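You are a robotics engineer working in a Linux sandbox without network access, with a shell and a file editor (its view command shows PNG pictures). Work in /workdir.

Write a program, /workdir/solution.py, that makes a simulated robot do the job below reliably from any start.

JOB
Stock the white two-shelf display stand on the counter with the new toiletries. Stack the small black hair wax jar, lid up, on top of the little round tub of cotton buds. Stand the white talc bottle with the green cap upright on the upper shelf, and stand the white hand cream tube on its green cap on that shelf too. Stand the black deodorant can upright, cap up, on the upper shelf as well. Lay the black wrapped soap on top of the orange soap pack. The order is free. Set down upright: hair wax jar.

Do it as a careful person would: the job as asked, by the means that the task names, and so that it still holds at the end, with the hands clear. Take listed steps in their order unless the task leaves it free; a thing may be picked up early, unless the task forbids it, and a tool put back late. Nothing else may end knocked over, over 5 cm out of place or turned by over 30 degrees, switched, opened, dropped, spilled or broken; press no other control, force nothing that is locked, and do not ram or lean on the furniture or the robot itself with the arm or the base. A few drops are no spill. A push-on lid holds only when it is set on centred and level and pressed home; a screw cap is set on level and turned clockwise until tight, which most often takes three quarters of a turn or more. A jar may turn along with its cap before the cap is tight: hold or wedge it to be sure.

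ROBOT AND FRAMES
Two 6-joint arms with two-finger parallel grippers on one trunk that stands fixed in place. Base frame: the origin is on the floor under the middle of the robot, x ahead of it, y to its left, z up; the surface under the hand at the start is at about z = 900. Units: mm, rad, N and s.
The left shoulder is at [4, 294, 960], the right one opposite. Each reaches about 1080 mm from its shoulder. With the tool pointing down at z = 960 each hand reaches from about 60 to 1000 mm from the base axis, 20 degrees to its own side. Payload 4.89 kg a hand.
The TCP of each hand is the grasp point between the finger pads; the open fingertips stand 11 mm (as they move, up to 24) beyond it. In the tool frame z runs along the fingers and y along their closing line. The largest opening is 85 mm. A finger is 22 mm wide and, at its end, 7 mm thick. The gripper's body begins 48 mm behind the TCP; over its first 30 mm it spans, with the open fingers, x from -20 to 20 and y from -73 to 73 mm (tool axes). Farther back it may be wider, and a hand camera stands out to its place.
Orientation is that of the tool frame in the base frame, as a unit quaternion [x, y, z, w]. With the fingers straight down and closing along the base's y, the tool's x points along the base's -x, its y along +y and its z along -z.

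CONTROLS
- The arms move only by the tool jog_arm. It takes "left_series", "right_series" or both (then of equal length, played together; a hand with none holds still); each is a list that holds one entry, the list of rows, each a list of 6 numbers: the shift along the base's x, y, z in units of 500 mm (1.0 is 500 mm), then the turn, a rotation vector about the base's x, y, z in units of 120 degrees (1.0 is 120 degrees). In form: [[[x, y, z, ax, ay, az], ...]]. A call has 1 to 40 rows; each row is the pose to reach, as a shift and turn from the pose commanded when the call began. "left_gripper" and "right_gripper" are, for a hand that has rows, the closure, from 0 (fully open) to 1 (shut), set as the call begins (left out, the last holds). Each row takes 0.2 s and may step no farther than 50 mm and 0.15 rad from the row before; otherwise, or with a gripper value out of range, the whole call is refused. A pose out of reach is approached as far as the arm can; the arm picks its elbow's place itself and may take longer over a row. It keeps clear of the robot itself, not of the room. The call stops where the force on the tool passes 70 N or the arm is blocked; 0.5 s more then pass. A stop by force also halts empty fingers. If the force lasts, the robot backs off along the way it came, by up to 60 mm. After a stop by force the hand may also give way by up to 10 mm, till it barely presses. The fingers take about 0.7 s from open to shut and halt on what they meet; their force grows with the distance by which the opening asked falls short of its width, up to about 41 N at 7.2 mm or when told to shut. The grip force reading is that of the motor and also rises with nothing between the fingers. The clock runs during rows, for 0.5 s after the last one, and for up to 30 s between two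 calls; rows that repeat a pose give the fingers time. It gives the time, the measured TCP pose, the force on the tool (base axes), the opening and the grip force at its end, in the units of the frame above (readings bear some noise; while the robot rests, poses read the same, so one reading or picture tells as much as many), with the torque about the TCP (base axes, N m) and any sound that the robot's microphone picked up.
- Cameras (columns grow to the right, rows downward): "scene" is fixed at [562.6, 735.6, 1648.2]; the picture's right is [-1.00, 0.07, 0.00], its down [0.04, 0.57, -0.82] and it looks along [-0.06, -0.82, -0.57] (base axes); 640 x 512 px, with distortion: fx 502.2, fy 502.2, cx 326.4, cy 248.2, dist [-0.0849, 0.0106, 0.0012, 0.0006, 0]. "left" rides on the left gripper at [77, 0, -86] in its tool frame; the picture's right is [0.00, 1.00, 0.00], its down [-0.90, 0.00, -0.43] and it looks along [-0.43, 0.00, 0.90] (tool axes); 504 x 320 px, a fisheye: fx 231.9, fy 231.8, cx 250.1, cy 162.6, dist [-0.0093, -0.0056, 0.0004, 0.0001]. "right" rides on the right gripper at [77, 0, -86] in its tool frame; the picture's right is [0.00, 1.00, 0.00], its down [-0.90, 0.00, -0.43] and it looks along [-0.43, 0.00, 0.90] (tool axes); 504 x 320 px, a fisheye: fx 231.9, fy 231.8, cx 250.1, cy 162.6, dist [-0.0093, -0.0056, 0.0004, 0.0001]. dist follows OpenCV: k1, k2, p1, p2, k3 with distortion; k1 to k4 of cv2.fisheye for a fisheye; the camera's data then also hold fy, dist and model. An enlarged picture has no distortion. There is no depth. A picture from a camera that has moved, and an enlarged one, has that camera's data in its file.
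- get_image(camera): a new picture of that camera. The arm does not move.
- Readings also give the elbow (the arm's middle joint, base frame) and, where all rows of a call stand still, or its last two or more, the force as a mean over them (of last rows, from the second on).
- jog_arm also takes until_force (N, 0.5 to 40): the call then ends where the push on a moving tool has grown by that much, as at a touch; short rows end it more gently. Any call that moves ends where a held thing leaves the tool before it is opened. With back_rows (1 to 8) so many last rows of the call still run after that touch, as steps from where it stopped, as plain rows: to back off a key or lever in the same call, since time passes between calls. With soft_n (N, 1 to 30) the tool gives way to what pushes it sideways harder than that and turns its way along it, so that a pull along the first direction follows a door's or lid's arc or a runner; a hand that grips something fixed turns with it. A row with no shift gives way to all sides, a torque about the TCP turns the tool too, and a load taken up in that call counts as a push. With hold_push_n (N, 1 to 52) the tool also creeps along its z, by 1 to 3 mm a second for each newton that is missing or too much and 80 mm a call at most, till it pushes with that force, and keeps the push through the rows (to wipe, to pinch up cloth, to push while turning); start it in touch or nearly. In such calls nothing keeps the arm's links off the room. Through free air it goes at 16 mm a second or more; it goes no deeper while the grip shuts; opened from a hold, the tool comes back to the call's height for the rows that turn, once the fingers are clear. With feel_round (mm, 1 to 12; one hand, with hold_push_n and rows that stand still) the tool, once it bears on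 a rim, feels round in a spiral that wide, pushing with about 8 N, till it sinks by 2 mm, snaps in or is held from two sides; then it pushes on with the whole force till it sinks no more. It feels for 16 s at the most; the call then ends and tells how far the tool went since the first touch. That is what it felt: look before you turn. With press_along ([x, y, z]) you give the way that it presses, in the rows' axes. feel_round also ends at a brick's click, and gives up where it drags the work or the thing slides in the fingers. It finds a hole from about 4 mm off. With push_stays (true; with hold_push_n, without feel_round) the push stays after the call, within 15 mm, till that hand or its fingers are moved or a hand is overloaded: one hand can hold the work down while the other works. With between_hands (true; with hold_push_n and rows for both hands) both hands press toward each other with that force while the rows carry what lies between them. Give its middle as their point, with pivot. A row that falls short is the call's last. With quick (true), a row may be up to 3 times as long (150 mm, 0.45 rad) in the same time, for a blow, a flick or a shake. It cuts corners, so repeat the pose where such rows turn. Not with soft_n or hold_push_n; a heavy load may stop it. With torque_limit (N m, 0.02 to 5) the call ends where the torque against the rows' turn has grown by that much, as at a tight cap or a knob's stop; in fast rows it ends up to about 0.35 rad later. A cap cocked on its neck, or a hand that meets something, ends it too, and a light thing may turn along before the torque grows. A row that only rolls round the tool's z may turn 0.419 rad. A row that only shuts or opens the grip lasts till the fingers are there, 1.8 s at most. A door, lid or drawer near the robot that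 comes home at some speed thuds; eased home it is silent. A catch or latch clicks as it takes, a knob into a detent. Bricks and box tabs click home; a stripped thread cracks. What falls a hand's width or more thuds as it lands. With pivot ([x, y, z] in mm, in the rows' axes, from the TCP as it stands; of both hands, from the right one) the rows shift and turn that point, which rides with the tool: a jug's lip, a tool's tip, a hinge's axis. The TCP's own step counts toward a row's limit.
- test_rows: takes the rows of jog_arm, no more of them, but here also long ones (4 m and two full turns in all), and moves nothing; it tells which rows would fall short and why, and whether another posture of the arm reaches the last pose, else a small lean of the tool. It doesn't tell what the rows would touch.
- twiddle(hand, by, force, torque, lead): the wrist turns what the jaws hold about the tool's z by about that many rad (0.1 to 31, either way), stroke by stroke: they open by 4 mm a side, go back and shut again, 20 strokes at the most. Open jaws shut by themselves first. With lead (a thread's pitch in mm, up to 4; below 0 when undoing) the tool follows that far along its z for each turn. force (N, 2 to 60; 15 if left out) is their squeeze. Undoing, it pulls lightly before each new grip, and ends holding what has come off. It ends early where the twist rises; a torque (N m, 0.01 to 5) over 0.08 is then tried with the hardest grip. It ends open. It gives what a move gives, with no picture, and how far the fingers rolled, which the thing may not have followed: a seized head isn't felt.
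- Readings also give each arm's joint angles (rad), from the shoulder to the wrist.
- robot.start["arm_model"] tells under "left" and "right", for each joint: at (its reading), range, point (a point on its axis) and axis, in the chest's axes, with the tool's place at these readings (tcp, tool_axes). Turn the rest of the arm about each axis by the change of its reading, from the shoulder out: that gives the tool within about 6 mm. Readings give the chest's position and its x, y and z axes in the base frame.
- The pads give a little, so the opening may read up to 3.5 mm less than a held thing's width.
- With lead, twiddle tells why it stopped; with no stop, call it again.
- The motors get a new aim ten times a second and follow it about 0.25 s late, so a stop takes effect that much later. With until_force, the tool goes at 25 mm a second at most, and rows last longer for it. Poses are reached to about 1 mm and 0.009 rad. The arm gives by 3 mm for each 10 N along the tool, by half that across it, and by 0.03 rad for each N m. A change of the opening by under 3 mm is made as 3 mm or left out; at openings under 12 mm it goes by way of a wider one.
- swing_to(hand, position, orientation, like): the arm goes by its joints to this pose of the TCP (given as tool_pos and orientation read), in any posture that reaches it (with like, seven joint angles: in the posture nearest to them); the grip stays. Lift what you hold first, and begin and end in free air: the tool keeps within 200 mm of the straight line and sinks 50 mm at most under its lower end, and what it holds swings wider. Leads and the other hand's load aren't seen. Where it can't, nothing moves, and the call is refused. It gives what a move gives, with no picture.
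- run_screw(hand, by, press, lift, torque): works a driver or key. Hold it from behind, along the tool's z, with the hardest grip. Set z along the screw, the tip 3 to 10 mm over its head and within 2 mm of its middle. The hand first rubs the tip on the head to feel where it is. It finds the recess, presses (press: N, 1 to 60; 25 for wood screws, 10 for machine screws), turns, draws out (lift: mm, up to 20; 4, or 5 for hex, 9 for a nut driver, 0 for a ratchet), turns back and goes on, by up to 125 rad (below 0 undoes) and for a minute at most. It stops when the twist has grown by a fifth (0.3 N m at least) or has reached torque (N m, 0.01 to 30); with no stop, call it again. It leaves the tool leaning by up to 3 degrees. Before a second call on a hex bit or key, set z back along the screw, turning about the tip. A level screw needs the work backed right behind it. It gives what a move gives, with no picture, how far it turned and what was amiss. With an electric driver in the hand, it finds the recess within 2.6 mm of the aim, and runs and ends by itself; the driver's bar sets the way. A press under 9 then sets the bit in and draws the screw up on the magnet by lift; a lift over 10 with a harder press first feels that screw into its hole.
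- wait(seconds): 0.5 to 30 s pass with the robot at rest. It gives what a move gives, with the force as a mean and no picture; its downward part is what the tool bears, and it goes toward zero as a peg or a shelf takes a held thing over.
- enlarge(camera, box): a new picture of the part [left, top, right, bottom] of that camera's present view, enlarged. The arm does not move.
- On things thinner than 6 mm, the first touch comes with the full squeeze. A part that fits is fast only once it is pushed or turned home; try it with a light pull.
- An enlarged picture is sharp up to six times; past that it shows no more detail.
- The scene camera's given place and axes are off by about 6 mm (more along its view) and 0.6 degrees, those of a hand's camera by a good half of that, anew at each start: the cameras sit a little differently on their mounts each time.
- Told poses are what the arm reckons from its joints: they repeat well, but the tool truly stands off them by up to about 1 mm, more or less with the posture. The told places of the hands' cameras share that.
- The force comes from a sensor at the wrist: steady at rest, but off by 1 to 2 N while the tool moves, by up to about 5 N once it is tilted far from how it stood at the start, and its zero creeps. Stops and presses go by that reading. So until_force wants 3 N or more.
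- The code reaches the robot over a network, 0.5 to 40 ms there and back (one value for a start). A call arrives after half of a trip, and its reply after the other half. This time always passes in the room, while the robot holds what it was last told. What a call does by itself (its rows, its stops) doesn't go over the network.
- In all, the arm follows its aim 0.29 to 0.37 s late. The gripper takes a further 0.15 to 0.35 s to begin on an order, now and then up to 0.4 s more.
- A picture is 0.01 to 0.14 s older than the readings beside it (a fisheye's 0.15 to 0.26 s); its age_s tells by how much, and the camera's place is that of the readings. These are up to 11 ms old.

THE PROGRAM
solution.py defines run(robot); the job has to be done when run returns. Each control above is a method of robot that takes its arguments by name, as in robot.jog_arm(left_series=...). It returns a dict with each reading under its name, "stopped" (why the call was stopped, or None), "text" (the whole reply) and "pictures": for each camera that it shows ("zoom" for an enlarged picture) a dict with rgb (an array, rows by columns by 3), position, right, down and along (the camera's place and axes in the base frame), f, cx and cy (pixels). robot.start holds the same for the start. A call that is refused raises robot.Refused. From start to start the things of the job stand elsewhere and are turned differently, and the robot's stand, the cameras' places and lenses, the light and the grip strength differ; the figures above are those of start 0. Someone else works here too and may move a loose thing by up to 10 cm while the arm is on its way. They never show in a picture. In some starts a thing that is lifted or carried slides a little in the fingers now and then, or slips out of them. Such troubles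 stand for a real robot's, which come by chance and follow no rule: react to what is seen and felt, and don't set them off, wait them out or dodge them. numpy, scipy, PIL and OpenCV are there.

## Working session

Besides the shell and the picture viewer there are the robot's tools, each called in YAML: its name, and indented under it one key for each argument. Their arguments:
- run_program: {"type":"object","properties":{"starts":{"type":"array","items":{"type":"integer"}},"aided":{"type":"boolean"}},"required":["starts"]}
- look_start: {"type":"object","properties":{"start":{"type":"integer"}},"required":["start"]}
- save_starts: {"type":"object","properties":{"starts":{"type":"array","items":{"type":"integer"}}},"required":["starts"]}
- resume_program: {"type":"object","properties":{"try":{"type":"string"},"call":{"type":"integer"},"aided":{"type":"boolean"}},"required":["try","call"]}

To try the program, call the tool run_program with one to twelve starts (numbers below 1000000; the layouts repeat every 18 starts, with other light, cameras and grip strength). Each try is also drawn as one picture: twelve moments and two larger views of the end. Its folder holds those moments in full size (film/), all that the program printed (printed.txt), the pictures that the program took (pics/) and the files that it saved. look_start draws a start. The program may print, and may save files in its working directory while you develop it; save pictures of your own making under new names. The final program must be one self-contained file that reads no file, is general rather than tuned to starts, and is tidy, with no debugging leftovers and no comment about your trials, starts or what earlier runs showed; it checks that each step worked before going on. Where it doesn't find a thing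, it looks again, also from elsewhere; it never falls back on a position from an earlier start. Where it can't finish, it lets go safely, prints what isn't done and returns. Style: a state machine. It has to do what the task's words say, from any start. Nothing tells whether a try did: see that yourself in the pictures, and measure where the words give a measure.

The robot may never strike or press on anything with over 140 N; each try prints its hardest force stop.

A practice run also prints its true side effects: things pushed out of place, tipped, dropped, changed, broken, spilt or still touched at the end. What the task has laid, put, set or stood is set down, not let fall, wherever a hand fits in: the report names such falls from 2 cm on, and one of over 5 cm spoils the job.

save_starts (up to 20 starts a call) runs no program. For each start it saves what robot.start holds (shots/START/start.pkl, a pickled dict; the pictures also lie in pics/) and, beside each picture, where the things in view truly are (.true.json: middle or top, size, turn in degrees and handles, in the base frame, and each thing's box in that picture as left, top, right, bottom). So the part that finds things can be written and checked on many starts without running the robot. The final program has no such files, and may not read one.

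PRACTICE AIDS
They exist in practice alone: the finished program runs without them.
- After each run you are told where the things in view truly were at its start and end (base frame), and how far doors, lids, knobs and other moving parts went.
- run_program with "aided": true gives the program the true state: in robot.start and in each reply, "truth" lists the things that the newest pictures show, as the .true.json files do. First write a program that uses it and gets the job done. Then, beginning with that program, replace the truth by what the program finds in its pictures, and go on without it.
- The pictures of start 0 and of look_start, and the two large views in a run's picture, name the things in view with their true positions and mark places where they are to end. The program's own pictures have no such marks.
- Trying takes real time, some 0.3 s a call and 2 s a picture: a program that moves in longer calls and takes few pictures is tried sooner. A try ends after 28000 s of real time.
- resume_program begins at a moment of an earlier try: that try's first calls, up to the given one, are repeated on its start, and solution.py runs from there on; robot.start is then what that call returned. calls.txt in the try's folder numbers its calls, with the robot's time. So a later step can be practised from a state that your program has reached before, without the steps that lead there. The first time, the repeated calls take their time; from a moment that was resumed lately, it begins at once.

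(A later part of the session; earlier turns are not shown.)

```bash
cd /workdir && cat src/e_vision.py
```

```text
# ---------------------------------------------------------------- pictures

def camera_pose(picture):
    return frame(picture["position"], np.array([picture["right"], picture["down"], picture["along"]], float).T)


def tones_of(rgb):
    """Log brightness, redness and blueness of each pixel."""
    red, green, blue = np.moveaxis(np.log(cv2.GaussianBlur(rgb.astype(np.float32), (0, 0), 0.9) + 10), -1, 0)
    return np.dstack([(red + green + blue) / 3, red - green, blue - green])


def colour_classes(tones, cast):
    light = tones[..., 0] - np.percentile(tones[..., 0], 80)
    red, blue = tones[..., 1] - cast[0], tones[..., 2] - cast[1]
    green = (red < 0.06) & (blue * WOOD_TONE[0] - red * WOOD_TONE[1] < -0.085 * np.linalg.norm(WOOD_TONE))
    woody = (red * WOOD_TONE[0] + blue * WOOD_TONE[1]) / (WOOD_TONE @ WOOD_TONE) > 0.5
    return np.select([green & (red < -0.21), green, (red > 0.3) & (blue < -0.3), (blue > 0.2) & (light < -0.4),
                      light < -0.85, woody, light < -0.45],
                     [GREEN, PALE_GREEN, ORANGE, PURPLE, BLACK, WOOD, GREY], WHITE).astype(np.uint8)


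def edge_field(tones):
    """For each pixel, the cosine and sine of twice the direction across its edge, scaled by the edge's clearness."""
    weighted = tones * np.float32([1, 2, 2])
    across, down = (cv2.Sobel(weighted, cv2.CV_32F, *order, scale=0.125) for order in ((1, 0), (0, 1)))
    xx, yy, xy = (cv2.GaussianBlur(np.sum(product, axis=2), (0, 0), 1.0)
                  for product in (across * across, down * down, across * down))
    return np.dstack([xx - yy, 2 * xy]) / (xx + yy + 0.02 ** 2)[..., None]


class View:
    """An enlarged picture with its camera, and with what hides parts of the room in it."""
    COARSE = 4

    def __init__(self, picture, robot=(), offset=0.0, cast=(0.0, 0.0)):
        pose = shifted(camera_pose(picture), offset)
        self.eye, self.inverse = pose[:3, 3], np.linalg.inv(pose)
        self.focal, self.centre = picture["f"], np.array([picture["cx"], picture["cy"]])
        self.size = np.array(picture["rgb"].shape[1::-1])
        self.tones = tones_of(picture["rgb"])
        self.edges, self.colours = edge_field(self.tones), colour_classes(self.tones, cast)
        grid = np.dstack(np.meshgrid(*(np.arange(0, side + self.COARSE, self.COARSE) for side in self.size)))
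        self.rays = np.dstack([(grid - self.centre) / self.focal, np.ones(grid.shape[:2])]) @ pose[:3, :3].T
        self.depth = self.unblocked = np.where(np.isfinite(self.depths(robot)), 0.0, np.inf)

    def depths(self, obstacles):
        hits = [obstacle.hit(self.eye, self.rays) for obstacle in obstacles]
        return np.min([np.full(self.rays.shape[:2], np.inf), *hits], axis=0)

    def hide_behind(self, obstacles):
        self.depth = np.minimum(self.unblocked, cv2.dilate(self.depths(obstacles), np.ones((3, 3))) + 12)

    def project(self, points):
        """Pixels and depths."""
        local = points @ self.inverse[:3, :3].T + self.inverse[:3, 3]
        return local[..., :2] / np.maximum(local[..., 2:], 1.0) * self.focal + self.centre, local[..., 2]

    def lookup(self, points):
        """Rows and columns of the points, and which of them are in sight."""
        pixels, depth = self.project(points)
        inside = np.clip(pixels, 2, self.size - 3)
        columns, rows = np.moveaxis((inside + 0.5).astype(int), -1, 0)
        limit = self.depth[(rows + self.COARSE // 2) // self.COARSE, (columns + self.COARSE // 2) // self.COARSE]
        return rows, columns, np.all(inside == pixels, axis=-1) & (depth > 20) & (depth < limit)

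    def colours_at(self, points):
        rows, columns, seen = self.lookup(points)
        return np.where(seen, self.colours[rows, columns], UNSEEN)

    def squareness(self, points, normals):
        sight = self.eye - points
        return np.sum(sight * normals, axis=-1) / np.linalg.norm(sight, axis=-1)

    def outline(self, kind, pose):
        """Points on a thing's outline as seen from here, and the outline's direction at them."""
        hulls = []
        for part in kind.parts:
            corners = apply(pose, hull_corners(part))
            pixels = self.project(corners)[0].astype(np.float32)
            order = cv2.convexHull(pixels, returnPoints=False)[:, 0]
            hulls.append((corners[np.r_[order, order[0]]], pixels[np.r_[order, order[0]]]))
        found, directions = [], []
        for loop, pixels in hulls:
            run = np.r_[0, np.cumsum(np.linalg.norm(np.diff(pixels, axis=0), axis=1))]
            at = np.arange(0, run[-1], 4.0 * self.focal / np.linalg.norm(loop.mean(axis=0) - self.eye))[:400]
            points, ahead = (np.transpose([np.interp(at + on, run, axis) for axis in loop.T]) for on in (0, 0.01))
            spots, free = self.project(points)[0][:, None], np.ones(len(points), bool)
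            for _, other in hulls:
                if other is not pixels:
                    side, to = np.diff(other, axis=0), spots - other[:-1]
                    free &= np.any(side[:, 0] * to[..., 1] < side[:, 1] * to[..., 0], axis=1)
            found.append(points[free])
            directions.append((ahead - points)[free])
        return np.concatenate(found), np.concatenate(directions)

    def edge_profiles(self, points, directions, offsets, pivot, freedoms):
        """How well an edge fits at offsets (mm) across an outline, and how each freedom moves the outline."""
        seen = self.lookup(points)[2]
        points, directions = points[seen], directions[seen]
        if not len(points):
            return np.zeros((0, len(offsets))), np.zeros((0, len(freedoms)))
        pixels, depth = self.project(points)
        along = self.project(points + directions)[0] - pixels
        normal = along[:, ::-1] * [1, -1] / (np.linalg.norm(along, axis=1, keepdims=True) + 1e-12)
        scale = (self.focal / depth)[:, None]
        spots = (pixels[:, None] + (normal * scale)[:, None] * offsets[:, None]).astype(np.float32)
        edges = cv2.remap(self.edges, spots[..., 0], spots[..., 1], cv2.INTER_LINEAR)
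        cos, sin = normal[:, :1], normal[:, 1:]
        moved = np.array([points + way[:3] + np.radians(way[3]) * np.cross(UP, points - pivot) for way in freedoms])
        return (edges[..., 0] * (cos ** 2 - sin ** 2) + edges[..., 1] * 2 * cos * sin,
                np.sum((self.project(moved)[0] - pixels) * normal, axis=2).T / scale)


# ---------------------------------------------------------------- finding things in pictures

def fit_outline(views, outline, pose, pivot, freedoms, reaches, caution=0.001):
    """Moves a pose till its outline lies on edges; gives it with the share of the outline that does.

    Each freedom is a shift in mm and a turn about the upright through the pivot in degrees.
    """
    support, freedoms = 0.0, np.array(freedoms, float)
    for reach in reaches:
        offsets = np.arange(-2.5 * reach, 2.5 * reach, 0.5)
        centre = pose[:3, :3] @ pivot + pose[:3, 3]
        profiles = [view.edge_profiles(*outline(view, pose), offsets, centre, freedoms) for view in views]
        fits, rates = map(np.concatenate, zip(*profiles))
        if len(fits) < 12:
            return pose, 0.0
        moves = grid_points(*[np.linspace(-reach, reach, 13)] * len(freedoms))
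        fits = gaussian_filter1d(maximum_filter1d(fits, 1 + 2 * int(reach / 3), axis=1), 1.0 + reach / 6, axis=1)
        index = np.clip((moves @ rates.T - offsets[0]) * 2 + 0.5, 0, len(offsets) - 1).astype(int)
        values = fits[np.arange(len(fits)), index].mean(axis=1)
        best = np.argmax(values - caution * np.linalg.norm(moves, axis=1))
        support, move = float(values[best]), moves[best] @ freedoms
        pose = frame(centre + move[:3]) @ turn("z", move[3]) @ shifted(pose, -centre)
    return pose, support


def fit_edges(views, segments, spacing, pose, freedoms, reaches):
    """Fits straight edges that are given in the pose's frame."""
    points, directions = [], []
    for start, end in np.array(segments, float):
        length = np.linalg.norm(end - start)
        points += list(np.linspace(start, end, 2 + int(length / spacing)))
        directions += [(end - start) / length] * (len(points) - len(directions))

    def outline(_, at):
        return apply(at, np.array(points)), np.array(directions) @ at[:3, :3].T

    return fit_outline(views, outline, pose, np.zeros(3), freedoms, reaches)


def mount_error(view, tool, gap):
    """How far a hand's camera sits from its told place, in tool axes, judged by the open fingers; or None."""
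    segments = [[(x, sign * (gap / 2 + y), z) for x, y, z in edge] for edge in FINGER_EDGES for sign in (-1, 1)]
    seen, support = fit_edges([view], segments, 1.0, tool, np.eye(3, 4), (9, 3, 1.5))
    return tool[:3, :3].T @ (tool[:3, 3] - seen[:3, 3]) if support > 0.7 else None


def colour_cast(view):
    """A camera's colour cast, judged by the wood of the counter in front of the robot."""
    rows, columns, seen = view.lookup(grid_points(np.arange(440, 660, 8), np.arange(-300, 300, 8), [COUNTER_Z]))
    return np.median(view.tones[rows[seen], columns[seen], 1:], axis=0) - WOOD_TONE


def find_stand(views):
    """The stand's pose from its white base on the wood and from its edges, or None."""
    along, ends = np.linspace(-270, 270, 10), (-92, -80, -68)
    white = np.r_[grid_points([-88], along, [LOWER_SHELF]), grid_points(ends, [-288, 288], [LOWER_SHELF])]
    wood = np.r_[grid_points([-112], along, [0]), grid_points(ends, [-316, 316], [0])]
    places = grid_points(np.arange(600, 1001, 10), np.arange(-300, 301, 10), [COUNTER_Z])
    poses = spread(places, [turn("z", yaw) for yaw in range(-15, 16, 3)])
    votes = 0
    for points, colour in ((white, WHITE), (wood, WOOD)):
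        colours = np.array([view.colours_at(apply(poses, points)) for view in views])
        votes += np.mean(np.sum(colours == colour, axis=0) / np.maximum(np.sum(colours != UNSEEN, axis=0), 1), axis=1)
    return fit_stand(views, poses[np.argmax(votes)]) if votes.max() > 1.4 else None


def fit_stand(views, pose):
    pose, support = fit_edges(views, STAND_EDGES, 10.0, pose, (*SLIDING, (0, 0, 0, 0.2)), (16, 6, 3))
    return pose if support > 0.55 else None


def colour_match(views, kind, poses):
    """How well the colours seen at each pose are the thing's, from 0 to 1."""
    points, normals, bands = patches(kind)
    expected = np.array([[shares.get(colour, 0) for colour in range(UNSEEN)] for _, shares in kind.colours], float)
    spots, facing = apply(poses, points), normals @ np.swapaxes(poses[:, :3, :3], 1, 2)
    slots = (np.arange(len(poses))[:, None] * len(expected) + bands) * (UNSEEN + 1)
    counts = np.zeros((len(poses), len(expected), UNSEEN + 1))
    for view in views:
        weights = np.clip(view.squareness(spots, facing) - 0.15, 0, 1)
        counts += np.bincount((slots + view.colours_at(spots)).ravel(), weights.ravel(), counts.size).reshape(counts.shape)
    counts = counts[..., :UNSEEN]
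    totals = counts.sum(axis=2)
    likeness = np.sqrt(counts * expected / expected.sum(axis=1, keepdims=True)).sum(axis=2) / np.sqrt(totals + 1e-9)
    trust = totals / (totals + 0.5)
    return np.prod(trust * likeness + (1 - trust) * 0.6, axis=1) ** (1 / len(expected))


def purple_rise(views, pose):
    """Above 0 if the can's purple deepens towards the pose's cap end and stops sharply there, as it should."""
    heights, around = np.arange(36, 93, 2.0), ring_points(disc(0, 1), 24)
    purple = np.interp(heights, [36, 38, 78, 81], [0, 0.15, 0.5, 0])
    points = apply(pose, 24 * around + heights[:, None, None] * UP)
    totals, weights = np.zeros(len(heights)), np.zeros(len(heights))
    for view in views:
        rows, columns, seen = view.lookup(points)
        weight = seen * np.clip(view.squareness(points, around @ pose[:3, :3].T) - 0.3, 0, 1)
        totals += np.sum(weight * view.tones[rows, columns, 2], axis=1)
        weights += weight.sum(axis=1)
    contrast = (purple - purple[::-1]) * (np.minimum(weights, weights[::-1]) > 0.1)
    return contrast @ (totals / (weights + 1e-9)) / (np.abs(contrast).sum() + 0.5)


@dataclass
class Sighting:
    pose: np.ndarray
    colour: float = 0.0     # how well the colours match
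    support: float = 0.0    # the share of the outline that lies on edges

    @property
    def score(self):
        return self.colour * self.support


def refine(views, kind, pose, turning=True, caution=0.001):
    """The resting pose near the given one that fits the views best."""
    views = [view for view in views if view.lookup(apply(pose, skin(kind)))[2].mean() > 0.15]
    if not views:
        return Sighting(pose)
    freedoms = (*SLIDING, (0, 0, 0, 1.2)) if turning and (kind.symmetry or is_lying(pose)) else SLIDING
    pose, support = fit_outline(views, lambda view, at: view.outline(kind, at), pose, kind.height / 2 * UP,
                                freedoms, (14, 4), caution)
    if kind is CAN and purple_rise(views, pose) < -0.03:
        pose = reversed_pose(kind, pose)
    return Sighting(pose, float(colour_match(views, kind, pose[None])[0]), support)


def sag_of(view, kind, pose):
    """How far a held thing hangs below the given pose."""
    def score(sighting):
        return sighting.score - 0.003 * abs(pose[2, 3] - sighting.pose[2, 3])

    sightings = []
    for sag in range(0, int(0.6 * kind.height), 20):
        found, support = fit_outline([view], lambda _, at: view.outline(kind, at), shifted(pose, -sag * UP),
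                                     np.zeros(3), ((0, 0, 1, 0),), (12, 4))
        sightings.append(Sighting(found, float(colour_match([view], kind, found[None])[0]), support))
    best = max(sightings, key=score)
    return pose[2, 3] - best.pose[2, 3] if best.support > 0.5 else 0.0


def proposals(views, kind, rest, places, point, colours, least):
    """Poses that put a point of the thing where the views show at least a share of the colours."""
    mark, votes = apply(rest, np.array([point]))[0], 0
    for view in views:
        near = cv2.blur(np.isin(view.colours, colours).astype(np.float32), (15, 15)) > least
        rows, columns, seen = view.lookup(places + mark[2] * UP)
        votes += np.where(seen, np.where(near[rows, columns], 1.0, -0.7 - 2 * least), 0.0)
    yaws = range(0, 360, 15) if is_lying(rest) else range(0, kind.symmetry or 1, 30)
    return spread(places[votes > 0], [turn("z", yaw) @ shifted(rest, -mark * [1, 1, 0]) for yaw in yaws])


def seeds(views, kind, poses):
    """The poses whose colours match best, with their match, each well apart from those before it."""
    match = np.concatenate([[], *(colour_match(views, kind, poses[k:k + 2000]) for k in range(0, len(poses), 2000))])
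    double = 2 * np.arctan2(poses[:, 1, 0], poses[:, 0, 0])
    keys = np.c_[poses[:, :3, 3], middle(kind, poses), 22 * np.cos(double), 22 * np.sin(double)]
    top = match.max(initial=0.0)
    for tried in range(150):
        if match.max(initial=0.0) < max(0.45, top * (0.6 if tried < 16 else 0.9)):
            return
        seed = np.argmax(match)
        yield poses[seed], match[seed]
        match[np.linalg.norm(keys - keys[seed], axis=1) < 30] = 0


def search(views, kind, places, others):
    """The best sighting of a thing that rests on one of the places, clear of the others.

    It is sought by its mark's colours and, failing that, among whatever covers the counter's wood.
    """
    def clear(poses):
        axis = apply(poses, np.outer([0.25, 0.5, 0.75], kind.height * UP))
        return np.min([other.distance(axis) for other in others], axis=(0, -1)) > 0

    def worth(sighting):
        return sighting.score * (0.93 if lean_of(sighting.pose) > 135 else 1.0) * clear(sighting.pose)

    best = Sighting(STANDING)
    clues = ((places, kind.mark[0], kind.mark[1:], 0.06),
             (places[places[:, 2] < COUNTER_Z + 1], kind.height / 2 * UP, np.setdiff1d(range(UNSEEN), WOOD), 0.4))
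    for clue in clues:
        for rest in kind.rests:
            poses = proposals(views, kind, rest, *clue)
            for pose, match in seeds(views, kind, poses[clear(poses)]):
                if match < worth(best):
                    break
                best = max(best, refine(views, kind, pose), key=worth)
        nudges = [turn("z", yaw)[:3, 0] * 16 for yaw in range(0, 360, 60)]
        best = max(best, *(refine(views, kind, shifted(best.pose, nudge)) for nudge in nudges), key=worth)
        if best.score > 0.55:
            break
    return best
```

```bash
cd /workdir && cat src/g_body.py src/h_machine.py
```

```text
# ---------------------------------------------------------------- the robot

class Halted(Exception):
    """A move could not be planned or did not end where it should."""


class Body:
    """The robot's controls in terms of poses, with the newest readings."""

    def __init__(self, robot):
        self.robot, self.reading = robot, robot.start
        self.arms = {hand: Arm(robot.start, hand) for hand in HANDS}

    def tool(self, hand):
        turned = Rotation.from_quat(self.reading[f"{hand}_orientation"]).as_matrix()
        return frame(self.reading[f"{hand}_tool_pos"], turned)

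    def gap(self, hand):
        return float(self.reading[f"{hand}_finger_gap"])

    def is_at(self, hand, pose):
        tool = self.tool(hand)
        return np.linalg.norm(tool[:3, 3] - pose[:3, 3]) < 6 and angle_between(tool, pose) < 3

    def play(self, hand, poses, opening=None, **options):
        """Runs through the poses, one a row; returns why it was stopped, or None."""
        if opening is not None:
            options[f"{hand}_gripper"] = float(np.clip(1 - opening / MAX_GAP, 0, 1))
        while len(poses):
            now = self.tool(hand)
            near = itertools.takewhile(lambda pose: angle_between(now, pose) < 160, poses[:40])
            rows = [np.r_[shift / 500, rotvec / np.radians(120)].tolist()
                    for shift, rotvec in (difference(now, pose) for pose in near)]
            self.reading = self.robot.jog_arm(**{f"{hand}_series": [rows]}, **options)
            if self.reading["stopped"]:
                return self.reading["stopped"]
            poses = poses[len(rows):]
        return None

    def move(self, hand, waypoints, step=40.0, opening=None, **options):
        """Moves through the waypoints and comes to rest at the last."""
        poses = list(interpolate([self.tool(hand), *waypoints], step, min(0.13, step / 300)))
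        stop = self.play(hand, poses + poses[-1:] * 2, opening, **options)
        if stop or not self.is_at(hand, poses[-1]):
            raise Halted(stop or f"the {hand} hand fell short")

    def set_fingers(self, hand, opening):
        self.play(hand, [self.tool(hand)] * 6, opening)

    def lower_to_touch(self, hand, floor, expected=-np.inf):
        """Goes slowly straight down, at most to the floor; tells whether something was met.

        A touch above the expected height counts only if it is felt twice.
        """
        before = np.inf
        for force in (3.0, 4.0, 5.0, 6.0):
            now = self.tool(hand)
            lowest = shifted(now, min(floor - now[2, 3], -3.0) * UP)
            if not self.play(hand, interpolate([now, lowest], 1.5), until_force=force):
                return False
            height = self.tool(hand)[2, 3]
            if height < expected or before - height < 2.5:
                break
            before = height
        return True

    def rest(self):
        self.reading = self.robot.wait(seconds=0.7)


class Eyes:
    """The hands' cameras, and what they tell about the world."""

    def __init__(self, body, world):
        self.body, self.world = body, world
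        self.lenses = body.robot.start["pictures"]
        self.mounts = {hand: np.linalg.inv(body.tool(hand)) @ camera_pose(self.lenses[hand]) for hand in HANDS}
        self.errors, self.casts = {}, {}

    def picture(self, hand, points):
        """An enlarged picture of the given points."""
        lens = self.lenses[hand]
        local = apply(np.linalg.inv(self.body.tool(hand) @ self.mounts[hand]), points)
        radial = np.maximum(np.hypot(local[:, 0], local[:, 1]), 1e-6)
        angle = np.minimum(np.arctan2(radial, local[:, 2]), 0.9)
        pixels = local[:, :2] * (lens["f"] * angle / radial)[:, None] + [lens["cx"], lens["cy"]]
        size = np.array(lens["rgb"].shape[1::-1])
        low = np.clip(pixels.min(axis=0) - 4, 0, size - 50)
        high = np.clip(pixels.max(axis=0) + 4, low + 50, size)
        return self.body.robot.enlarge(camera=hand, box=[int(value) for value in (*low, *high)])["pictures"]["zoom"]

    def look(self, hand, points):
        body, other = self.body, other_hand(hand)
        robot = hand_boxes(body.tool(hand), body.gap(hand)) + body.arms[other].obstacles(body.tool(other))
        return View(self.picture(hand, points), robot, body.tool(hand)[:3, :3] @ self.errors.get(hand, np.zeros(3)),
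                    self.casts.get(hand, np.zeros(2)))

    def look_at_counter(self, hand, inwards=0.0):
        y = self.body.tool(hand)[1, 3] - self.body.arms[hand].side * inwards
        return self.look(hand, grid_points([320, 560, 800], [y - 300, y, y + 300], [COUNTER_Z]))

    def look_at_shelf(self, hand):
        side = self.body.arms[hand].side
        return self.look(hand, apply(self.world.stand, grid_points([-110, 100], side * np.array([-110, 100, 310]),
                                                                   [UPPER_SHELF, STAND_TOP])))

    def calibrate(self, hand):
        """Learns the camera's colour cast, and its true place if the fingers show clearly."""
        if hand not in self.casts:
            self.casts[hand] = colour_cast(self.look_at_counter(hand))
        if hand not in self.errors:
            tool = self.body.tool(hand)
            view = View(self.picture(hand, apply(tool, grid_points([-14, 18], [-56, 56], [-24, 20]))))
            if (error := mount_error(view, tool, self.body.gap(hand))) is not None:
                self.errors[hand] = error

    def inspect(self, hand, kind, turning=True):
        """A close look at a thing where it is believed to be."""
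        pose = self.world.things[kind]
        view = self.look(hand, (apply(pose, skin(kind))[:, None] + grid_points(*[(-22, 22)] * 3)).reshape(-1, 3))
        view.hide_behind(self.world.contents((kind,)))
        sighting = refine([view], kind, pose, turning, 0.006)
        if kind is JAR and turning:
            reverse = refine([view], kind, reversed_pose(kind, sighting.pose))
            return reverse if reverse.score > sighting.score + 0.04 else sighting
        return sighting

    def sag(self, hand, kind):
        """How far the load has slid down in the fingers."""
        pose = self.world.things[kind]
        points = apply(pose, skin(kind))[:, None] + grid_points((-15, 15), (-15, 15), (-0.6 * kind.height, 0))
        return sag_of(self.look(hand, points.reshape(-1, 3)), kind, pose)

    def take_stock(self, views, least_score):
        """Confirms the things where they are believed to be, and searches for the others."""
        world = self.world
        bases = {task.onto: task for task in TASKS if task.onto in world.things}
        for kind in [kind for kind in world.things if kind not in bases]:
            self.confirm(views, kind)
        self.search_missing(views, least_score)
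        for base, task in bases.items():
            if not world.is_stacked(task, 1.0):
                self.confirm(views, base)
        if any(base not in world.things for base in bases):
            self.search_missing(views, least_score)

    def hide_others(self, views, kind):
        others = self.world.contents((kind,))
        for view in views:
            view.hide_behind(others)
        return others

    def confirm(self, views, kind):
        self.hide_others(views, kind)
        believed, settled = self.world.things[kind], kind in ORDER and self.world.fulfils(ORDER[kind])
        sighting = refine(views, kind, believed, caution=0.006 if settled else 0.002)
        if sighting.score < (0.3 if settled else 0.45):
            del self.world.things[kind]
        elif not settled or displacement(kind, sighting.pose, believed) > 8:
            self.world.things[kind] = sighting.pose

    def search_missing(self, views, least_score):
        for kind in KINDS:
            if kind not in self.world.things:
                sighting = search(views, kind, self.world.places(kind), self.hide_others(views, kind))
                if sighting.score > least_score:
                    self.world.things[kind] = sighting.pose


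# ---------------------------------------------------------------- the state machine

# Where a hand looks from, as (x, y to its own side, tilt): over the counter, at the shelf (relative to
# the stand), and over the counter's end. A later round is used when an earlier one has missed something.
ROUNDS = (((520, 130, 0), (-230, 170, 22), (520, 390, 0)),
          ((440, 40, 10), (-330, 60, 32), (430, 480, 12)),
          ((470, 260, -6), (-220, 300, 22), (470, 560, 0)))
LEAST_SCORES = (0.48, 0.4, 0.32)
MOST_GRASPS, MOST_APPROACHES, MOST_CORRECTIONS, MOST_SETBACKS = 10, 20, 5, 25
EMPTY_GAP = 0.8


class Stocker:
    """Each state is a method that does one step, checks it and returns the next state."""

    def __init__(self, robot):
        self.body, self.world = Body(robot), World()
        self.eyes = Eyes(self.body, self.world)
        self.planner = Planner(self.body.arms, self.world, self.body.tool)
        self.task = self.grip = self.placing = None
        self.hand = HANDS[0]
        self.held_gap = None            # the opening at which the load was gripped; None with empty hands
        self.views, self.round = [], 0
        self.surveyed = False           # nothing has been handled since the last survey
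        self.corrections = 0            # made since the present grip was chosen
        self.grasps, self.approaches, self.setbacks = collections.Counter(), collections.Counter(), 0

    def run(self):
        state = self.find_stand
        while state:
            try:
                state = state()
            except (Halted, self.body.robot.Refused) as reason:
                print(f"Setback: {reason}")
                self.setbacks += 1
                state = self.recover if self.setbacks < MOST_SETBACKS + 3 else None
        for task in TASKS:
            print(f"{'Done' if self.world.fulfils(task) else 'NOT DONE'}: {task.wording}")

    # ------------------------------------------------------------ moving

    def travel(self, hand, goal, opening=None):
        """Moves along a planned route, with the load if there is one."""
        self.hand, carrying = hand, self.held_gap is not None
        load = load_points(self.task.kind, self.grip.inside) if carrying else None
        obstacles = self.planner.obstacles(hand, (self.task.kind,) if carrying else ())
        for _ in range(4):
            route = self.planner.route(hand, self.body.tool(hand), goal, max(opening or 0, self.body.gap(hand)),
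                                       obstacles, load)
            if route:
                return self.body.move(hand, route, 30.0 if carrying else 40.0, opening)
        raise Halted(f"no route for the {hand} hand")

    def park(self, hand):
        if not self.body.is_at(hand, parked(hand)):
            self.travel(hand, parked(hand))

    def visit(self, hand, station, origin=(0.0, 0.0), height=1400.0):
        """Takes the hand to a lookout, or as near to it as the arm gets with ease."""
        (x, y, tilt), arm = station, self.body.arms[hand]
        poses = np.array([tool_pose((origin[0] + x - back, origin[1] + arm.side * y, height), 0, tilt + back / 10)
                          for back in range(0, 150, 15)])
        comfort = arm.comfort(poses, MAX_GAP, self.planner.obstacles(hand))
        self.travel(hand, poses[np.argmax(np.minimum(comfort, 0.6))], MAX_GAP)

    def lose_sight(self):
        self.world.things.pop(self.task.kind, None)
        self.surveyed = False

    # ------------------------------------------------------------ looking round

    def find_stand(self):
        for hand in HANDS:
            self.visit(hand, ROUNDS[0][0] if self.round == 0 else ROUNDS[self.round][2])
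            self.eyes.calibrate(hand)
            self.views.append(self.eyes.look_at_counter(hand))
        self.world.stand = find_stand(self.views)
        if self.world.stand is not None:
            self.views, self.round = [], 0
            return self.survey
        self.round += 1
        return self.find_stand if self.round < len(ROUNDS) else self.finish

    def survey(self):
        inner, shelf, outer = ROUNDS[self.round]
        for hand in (self.hand, other_hand(self.hand)):
            self.park(other_hand(hand))
            self.visit(hand, inner)
            self.views.append(self.eyes.look_at_counter(hand))
            self.visit(hand, shelf, self.world.stand[:2, 3], 1450.0)
            self.eyes.calibrate(hand)
            self.views.append(self.eyes.look_at_shelf(hand))
            self.visit(hand, outer)
            self.views += [self.eyes.look_at_counter(hand), self.eyes.look_at_counter(hand, 400.0)]
        if not self.world.things and (stand := fit_stand(self.views, self.world.stand)) is not None:
            self.world.stand = stand
        self.eyes.take_stock(self.views, LEAST_SCORES[self.round])
        self.round += 1
        if len(self.world.things) < len(KINDS) and self.round < len(ROUNDS):
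            return self.survey
        self.views, self.round, self.surveyed = [], 0, True
        return self.choose

    def choose(self):
        waiting = [task for task in TASKS if self.world.knows(task) and not self.world.fulfils(task)
                   and self.grasps[task.kind] < MOST_GRASPS and self.approaches[task.kind] < MOST_APPROACHES]
        for task in waiting + [task.detour() for task in waiting]:
            if grip := self.planner.plan(task):
                self.task, self.grip, self.corrections = task, grip, 0
                return self.approach
        return self.finish if self.surveyed else self.survey

    # ------------------------------------------------------------ taking a thing

    def grip_pose(self):
        return self.world.things[self.task.kind] @ self.grip.inside

    def approach(self):
        self.approaches[self.task.kind] += 1
        self.surveyed = False
        self.park(other_hand(self.grip.hand))
        self.travel(self.grip.hand, withdrawn(self.grip_pose(), Planner.STANDOFF), self.grip.opening)
        return self.aim

    def aim(self):
        kind = self.task.kind
        believed, sighting = self.world.things[kind], self.eyes.inspect(self.hand, kind)
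        if sighting.support < 0.55 or sighting.colour < 0.5:
            self.lose_sight()
            return self.back_off
        self.world.things[kind] = sighting.pose
        if displacement(kind, believed, sighting.pose) > 8 or angle_between(believed, sighting.pose) > 12:
            return self.choose
        return self.reach

    def reach(self):
        """Brings the open fingers round the thing, and looks whether it has stayed where it was."""
        kind, standoff = self.task.kind, withdrawn(self.grip_pose(), Planner.STANDOFF)
        self.body.move(self.hand, [standoff, withdrawn(self.grip_pose(), 45)], 20.0)
        self.body.move(self.hand, [self.grip_pose()], 5.0, until_force=12.0)
        sighting = self.eyes.inspect(self.hand, kind, turning=False)
        if self.corrections or sighting.support > 0.5 and displacement(kind, self.world.things[kind], sighting.pose) < 8:
            return self.grasp
        self.corrections += 1
        self.body.move(self.hand, [standoff], 20.0)
        return self.aim

    def grasp(self):
        self.grasps[self.task.kind] += 1
        self.body.set_fingers(self.hand, 0.0)
        if abs(self.body.gap(self.hand) - self.grip.width) > 11:
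            print(f"Missed the {self.task.kind.name}")
            self.lose_sight()
            return self.back_off
        self.held_gap = self.body.gap(self.hand)
        self.body.move(self.hand, [shifted(self.body.tool(self.hand), Planner.LIFT * UP)], 20.0)
        return self.carry

    # ------------------------------------------------------------ setting it down

    def follow_load(self):
        """Checks that the load is still held, and notes where it is now."""
        if abs(self.body.gap(self.hand) - self.held_gap) > 8:
            raise Halted(f"the {self.task.kind.name} is no longer held as it was")
        self.world.things[self.task.kind] = self.body.tool(self.hand) @ np.linalg.inv(self.grip.inside)

    def correct(self):
        self.corrections += 1
        if self.corrections > MOST_CORRECTIONS:
            raise Halted(f"things keep shifting round the {self.task.kind.name}")
        return self.carry

    def carry(self):
        """Takes the thing to free air before its place."""
        self.follow_load()
        self.placing = self.planner.placing(self.task, self.grip, self.body.tool(self.hand))
        if self.placing is None:
            raise Halted(f"no way to set the {self.task.kind.name} down")
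        self.travel(self.hand, self.placing.entry[0])
        return self.check_hold

    def check_hold(self):
        """Looks whether the thing still hangs as it was gripped; if so, brings it over its place."""
        self.follow_load()
        kind, tool = self.task.kind, self.body.tool(self.hand)
        if (sag := self.eyes.sag(self.hand, kind)) > 12:
            self.grip.inside = np.linalg.inv(shifted(self.world.things[kind], -sag * UP)) @ tool
            return self.correct()
        self.body.move(self.hand, self.placing.entry[1:], 20.0)
        return self.align if self.task.onto else self.set_down

    def align(self):
        """Centres the load over what it is to rest on, as the camera sees that now."""
        self.follow_load()
        base = self.task.onto
        sighting = self.eyes.inspect(self.hand, base)
        if sighting.support < 0.45 or sighting.colour < 0.5:
            del self.world.things[base]
            raise Halted(f"the {base.name} is not where it was")
        self.world.things[base] = sighting.pose
        error = (sighting.pose - self.placing.pose)[:3, 3] * [1, 1, 0]
        if np.linalg.norm(error) > 10:
            return self.correct()
        self.placing = self.placing.shifted(error)
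        self.body.move(self.hand, self.placing.entry[-1:], 20.0)
        return self.set_down

    def set_down(self):
        level = self.placing.tool[2, 3]
        touched = self.body.lower_to_touch(self.hand, level - 16, level + 4)
        self.follow_load()
        if touched and self.body.tool(self.hand)[2, 3] < level + 24:
            return self.release
        self.body.move(self.hand, [shifted(self.placing.entry[-1], 15 * UP)], 20.0)
        raise Halted(f"the {self.task.kind.name} did not come to rest where it should")

    def release(self):
        self.body.set_fingers(self.hand, self.grip.opening)
        self.held_gap, self.world.things[self.task.kind] = None, self.placing.pose
        self.body.move(self.hand, self.placing.exit, 20.0)
        return self.verify

    def verify(self):
        kind = self.task.kind
        sighting = self.eyes.inspect(self.hand, kind)
        if sighting.support < 0.5 or sighting.colour < 0.4:
            self.lose_sight()
            return self.survey
        self.world.things[kind] = sighting.pose
        return self.choose if self.world.fulfils(self.task) else self.survey

    # ------------------------------------------------------------ when something has gone wrong

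    def recover(self):
        self.views, self.round, self.surveyed = [], 0, False
        if self.held_gap is None:
            return self.back_off
        self.body.rest()
        gap = self.body.gap(self.hand)
        if gap < EMPTY_GAP:
            self.lose_sight()
            return self.back_off
        if self.task.aside or abs(gap - self.held_gap) > 8 or self.setbacks >= MOST_SETBACKS:
            return self.put_down_here
        self.task = self.task.detour()
        return self.carry

    def put_down_here(self):
        """Lowers the load straight down, as far as the hand has room, and lets it go."""
        tool = self.body.tool(self.hand)
        way = interpolate([tool, shifted(tool, (COUNTER_Z - tool[2, 3]) * UP)], 5.0)
        room = self.body.arms[self.hand].comfort(way, self.grip.opening, self.planner.obstacles(self.hand, (self.task.kind,)))
        self.body.lower_to_touch(self.hand, way[np.argmax(room < 0.1)][2, 3] + 5)
        self.lose_sight()
        return self.back_off

    def back_off(self):
        """Opens the fingers and takes the hand clear by the freest short way."""
        hand = self.hand
        opening = max(self.body.gap(hand), self.grip.opening if self.grip else 0.0)
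        self.body.set_fingers(hand, opening)
        self.held_gap, tool = None, self.body.tool(hand)
        if tool[2, 3] < 1380:
            ways = [[tool, withdrawn(tool, 25), shifted(withdrawn(tool, 25), 110 * UP)], [tool, withdrawn(tool, 110)],
                    [tool, backed(tool, 110, 20)], [tool, withdrawn(tool, 40)]]
            self.body.move(hand, self.planner.best_of(hand, ways, opening, self.planner.obstacles(hand))[1:], 20.0)
        if self.setbacks >= MOST_SETBACKS:
            return self.finish
        return self.find_stand if self.world.stand is None else self.survey

    def finish(self):
        for hand in (self.hand, other_hand(self.hand)):
            self.park(hand)


def run(robot):
    Stocker(robot).run()
```

```bash
cd /workdir && awk 'length>120{print FILENAME":"FNR": "length}' src/*.py; python3 -m pyflakes prog.py 2>&1 | head; cat > dev/unused.py <<'EOF'
import ast,re,sys,collections
src=open('/workdir/prog.py').read()
tree=ast.parse(src)
names=collections.Counter(re.findall(r'[A-Za-z_]\w*',src))
for n in ast.walk(tree):
    if isinstance(n,(ast.FunctionDef,ast.ClassDef)) and names[n.name]<2: print('unused def',n.name)
    if isinstance(n,ast.Name) and isinstance(n.ctx,ast.Store) and names[n.id]<2: print('unused name',n.id)
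    if isinstance(n,ast.Attribute) and isinstance(n.ctx,ast.Store) and names[n.attr]<2: print('unused attr',n.attr)
    if isinstance(n,ast.alias) and names[(n.asname or n.name).split('.')[0]]<2: print('unused import',n.name)
    if isinstance(n,ast.FunctionDef):
        body=set(x.id for x in ast.walk(n) if isinstance(x,ast.Name))
        for a in n.args.args:
            if a.arg not in body and a.arg not in('self','_'): print('unused arg',n.name,a.arg)
        stores=collections.Counter(x.id for x in ast.walk(n) if isinstance(x,ast.Name) and isinstance(x.ctx,ast.Store))
        loads=set(x.id for x in ast.walk(n) if isinstance(x,ast.Name) and isinstance(x.ctx,ast.Load))
        for s in stores:
            if s not in loads and s!='_': print('unused local',n.name,s)
top={n.name for n in tree.body if isinstance(n,(ast.FunctionDef,ast.ClassDef))}
for n in ast.walk(tree):
    if isinstance(n,ast.FunctionDef):
        for x in ast.walk(n):
            if isinstance(x,ast.Name) and isinstance(x.ctx,ast.Store) and x.id in top: print('shadow',n.name,x.id)
            if isinstance(x,ast.arg) and x.arg in top: print('shadow arg',n.name,x.arg)
EOF
python3 dev/unused.py; cat dev/sub.py; cat dev/tracer.py; cat dev/lg.py; ls runs; nproc
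```

```text
src/b_things.py:73: 124
src/d_planning.py:75: 122
src/d_planning.py:233: 121
src/e_vision.py:195: 123
src/h_machine.py:142: 121
src/h_machine.py:252: 126
python3.13: No module named pyflakes
shadow posture spread
shadow outline run
def sub(f,*pairs):
    f='/workdir/'+f; s=open(f).read()
    for a,b in pairs:
        assert s.count(a)==1,(f,a,s.count(a)); s=s.replace(a,b)
    open(f,'w').write(s)
"""dev wrapper: runs prog with logging (log.txt) and recording (rec.pkl); optional injected drops"""
import sys,pickle,time,traceback,io,contextlib; sys.path[:0]=['/workdir','/workdir/dev']
import prog
from prog import *
from aided import NAMES
STATES='find_stand survey choose approach aim reach grasp carry check_hold align set_down release verify recover put_down_here back_off finish'.split()
def fmt(k,p):
    if p is None: return 'None'
    return f"{middle(k,p).round(0)} lean{lean_of(p):.0f} yaw{heading_of(p[:3,2] if is_lying(p) else p[:3,0]):.0f}"
class Spy:
    def __init__(s,r): s.r=r; s.start=r.start; s.Refused=r.Refused; s.T={}; s.n=0; s.hook=None; s.note(r.start,'start')
    def note(s,rep,what):
        for t in rep.get('truth') or []: s.T[t['name']]=t
        if rep.get('stopped') and 'as much as was asked' not in rep['stopped']: print('   stop:',s.n,rep['stopped'])
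        for l in rep['text'].split('\n'):
            if any(w in l for w in('sound','short','heard','thud')): print('   text:',s.n,l[:200])
    def __getattr__(s,n):
        def f(**k):
            s.n+=1
            rep=s.hook(n,k) if s.hook else None
            rep=rep or getattr(s.r,n)(**k); s.note(rep,n); return rep
        return f
def main(robot,setup=None):
    spy=Spy(robot); S=Stocker(spy); rec=[]; cur=['']; t00=time.process_time()
    def tr(k):
        t=spy.T.get(NAMES.get(k)); return f" | true {t['centre']} t{t['tilt']} y{t['yaw']}" if t else ''
    for name in STATES:
        def wrap(name=name,f=getattr(S,name)):
            def g():
                cur[0]=name; t0=time.process_time(); h=S.hand
                print(f"[{spy.n} t={S.body.reading['time']:.0f}] {name} {S.task.kind.name if S.task else ''}{' ASIDE' if S.task and S.task.aside else ''} {h} gap {S.body.gap(h)} at {S.body.tool(h)[:3,3].round(0)}")
                r=f()
                if name=='choose' and r is S.approach: g_=S.grip; print(f"     -> {S.task.kind.name} {g_.hand} tilt {180-lean_of(g_.inside):.0f} h {g_.inside[2,3]:.0f} w {g_.width:.0f} tool lean {180-lean_of(S.grip_pose()):.0f} cpu {time.process_time()-t0:.1f}")
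                if name=='set_down' : print(f"     touch {S.body.tool(h)[2,3]-S.placing.tool[2,3]:.1f}")
                if name=='survey':
                    print(f"     stand {S.world.stand[:2,3].round(1)} {heading_of(S.world.stand[:3,0]):.1f} errors {({h:e.round(1).tolist() for h,e in S.eyes.errors.items()})} cpu {time.process_time()-t0:.1f}")
                return r
            return g
        setattr(S,name,wrap())
    look=S.eyes.look; pic=S.eyes.picture; last=[None]
    def picture(h,p): last[0]=pic(h,p); return last[0]
    def look2(h,p):
        v=look(h,p)
        rec.append(dict(tag=cur[0],kind=S.task.kind.name if S.task else '',call=spy.n,raw=(h,last[0]),truth=dict(spy.T),tools={a:S.body.tool(a) for a in HANDS},gaps={a:S.body.gap(a) for a in HANDS},
            cast={a:(S.eyes.casts.get(a,np.zeros(2)),S.eyes.errors.get(a,np.zeros(3))) for a in HANDS},stand=S.world.stand,things={k.name:p for k,p in S.world.things.items()}))
        return v
    S.eyes.look=look2; S.eyes.picture=picture
    insp=S.eyes.inspect
    def inspect(h,k,turning=True):
        b=S.world.things[k]; s=insp(h,k,turning)
        print(f"     see {k.name} c{s.colour:.2f} s{s.support:.2f} d{displacement(k,b,s.pose):.1f} a{angle_between(b,s.pose):.0f} {fmt(k,s.pose)}{tr(k)}"); return s
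    S.eyes.inspect=inspect
    osag=S.eyes.sag
    def sag(h,k):
        v=osag(h,k); t=spy.T.get(NAMES.get(k)); p=S.world.things[k]
        print(f"     sag {k.name} {v:.1f} true {apply(p,skin(k))[:,2].min()-t['foot_top_z'][0]:.1f} tilt {t['tilt']}" if t else f"     sag {v}"); return v
    S.eyes.sag=sag
    if not hasattr(prog,'_orig'): prog._orig=(prog.search,prog.refine)
    osearch,orefine=prog._orig; depth=[0]
    def search(v,k,*a):
        depth[0]+=1; s=osearch(v,k,*a); depth[0]-=1
        print(f"     found {k.name} c{s.colour:.2f} s{s.support:.2f} ={s.score:.2f} {fmt(k,s.pose)}{tr(k)}"); return s
    def refine(v,k,p,*a,**kw):
        s=orefine(v,k,p,*a,**kw)
        if not depth[0] and cur[0]=='survey': print(f"     kept? {k.name} c{s.colour:.2f} s{s.support:.2f} ={s.score:.2f} d{displacement(k,p,s.pose):.1f} {fmt(k,s.pose)}{tr(k)}")
        return s
    prog.search,prog.refine=search,refine
    if setup: setup(S,spy,cur)
    out=sys.stdout
    with open('log.txt','w') as f, contextlib.redirect_stdout(f):
        try: S.run()
        except Exception: traceback.print_exc(file=f); print('CRASH',file=out)
        finally: print('cpu',round(time.process_time()-t00)); pickle.dump(rec,open('rec.pkl','wb'))
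    print(''.join(l[:70].rstrip()+'; ' for l in open('log.txt') if l.startswith(('NOT','Setback','Missed')) and 'injected' not in l)[-260:])
def run(robot): main(robot)
"""compact log: only the unusual lines"""
import sys,re,glob
for pat in sys.argv[1:]:
  for f in sorted(glob.glob(f'/workdir/runs/{pat}/log.txt')):
    print('==',f.split('/')[-2]); L=open(f).read().split('\n'); n=0; first=True
    for l in L:
        show=False
        if l.startswith(('Setback','Missed','NOT','Trace','  File')) or 'Error' in l: show=True
        if re.match(r'\[\d+ t=\d+\] (put_down)',l): show=True
        if '-> ' in l and 'tilt' in l and '-v' in sys.argv: show=True
        m=re.search(r'(found|kept\?|see|held) ([a-z ]+?) c([\d.]+) s([\d.]+).*?\[ *([-\d.]+) +([-\d.]+) +([-\d.]+) *\] lean(\d+)(?:.*true \[([-\d.]+), ([-\d.]+), ([-\d.]+)\] t(\d+))?',l)
        if m:
            c,s=float(m[3]),float(m[4]); e=0
            if m[9]: e=((float(m[5])-float(m[9]))**2+(float(m[6])-float(m[10]))**2+(float(m[7])-float(m[11]))**2)**.5
            if e>(13 if 'can' in m[2] else 8) or (m[1]=='found' and not first) or (c*s<.5 if m[1]!='see' else s<.56 or c<.3): show=True
        if ' sag ' in l and 'true' in l and max(abs(float(l.split()[-5])),abs(float(l.split()[-3])))>7: show=True
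        if 'touch' in l and abs(float(l.split()[-1]))>5: show=True
        if l.startswith('Setback'): first=False
        if show:
            n+=1
            if n<45: print(re.sub(r' +',' ',l.replace('.0,',',').replace('.0]',']'))[:150].replace('; the commanded pose is now the measured one',''))
002_start7
003_start10
004_start1
005_start18
005_start20
005_start21
005_start22
005_start23
005_start24
005_start27
005_start29
005_start30
005_start32
005_start33
005_start35
006_start29
007_start36
007_start38
007_start39
007_start41
007_start42
007_start44
007_start45
007_start47
007_start49
007_start52
008_start54
008_start55
009_start56
009_start57
009_start58
009_start59
009_start60
009_start61
009_start62
009_start63
009_start64
009_start65
009_start66
009_start67
010_start63
010_start64
010_start65
010_start68
010_start69
010_start70
010_start71
010_start72
011_start73
011_start74
011_start75
011_start76
2
```

```bash
cd /workdir && grep -il "left the tool" runs/*/printed.txt runs/*/log.txt runs/*/calls.txt 2>/dev/null | head -50; ls runs/011_start76*; cat runs/011_start76*/printed.txt; head -30 runs/011_start76*/calls.txt | cut -c1-200
```

```text
runs/004_start1/printed.txt
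runs/009_start58/printed.txt
runs/009_start59/printed.txt
runs/009_start61/printed.txt
runs/009_start67/printed.txt
runs/010_start64/printed.txt
runs/010_start71/printed.txt
runs/011_start76/printed.txt
runs/005_start22/log.txt
runs/005_start29/log.txt
runs/005_start35/log.txt
runs/009_start58/log.txt
runs/009_start59/log.txt
runs/009_start61/log.txt
runs/009_start67/log.txt
runs/010_start64/log.txt
runs/010_start71/log.txt
calls.txt
film
film.png
pics
printed.txt
solution.py
Setback: stopped in row 24 (left hand): the held thing left the tool; the commanded pose is now the measured one
Setback: stopped in row 4 (left hand): the held thing left the tool; the commanded pose is now the measured one
Done: talc bottle upright on the upper shelf
Done: hand cream tube on its cap on the upper shelf
Done: deodorant can upright on the upper shelf
Done: hair wax jar on the cotton bud tub
Done: wrapped soap on the orange soap pack
1 1.9 s jog_arm
2 1.9 s enlarge
3 2.0 s enlarge
4 2.1 s enlarge
5 4.0 s jog_arm
6 4.1 s enlarge
7 4.2 s enlarge
8 4.2 s enlarge
9 8.4 s jog_arm
10 9.7 s jog_arm
11 9.7 s enlarge
12 11.5 s jog_arm
13 11.5 s enlarge
14 13.9 s jog_arm
15 13.9 s enlarge
16 14.0 s enlarge
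17 16.7 s jog_arm
18 20.6 s jog_arm
19 20.7 s enlarge
20 22.4 s jog_arm
21 22.4 s enlarge
22 24.8 s jog_arm
23 24.8 s enlarge
24 24.9 s enlarge
25 42.3 s jog_arm
26 46.0 s jog_arm
27 46.0 s enlarge
28 48.0 s jog_arm
29 50.9 s jog_arm
30 50.9 s enlarge
```

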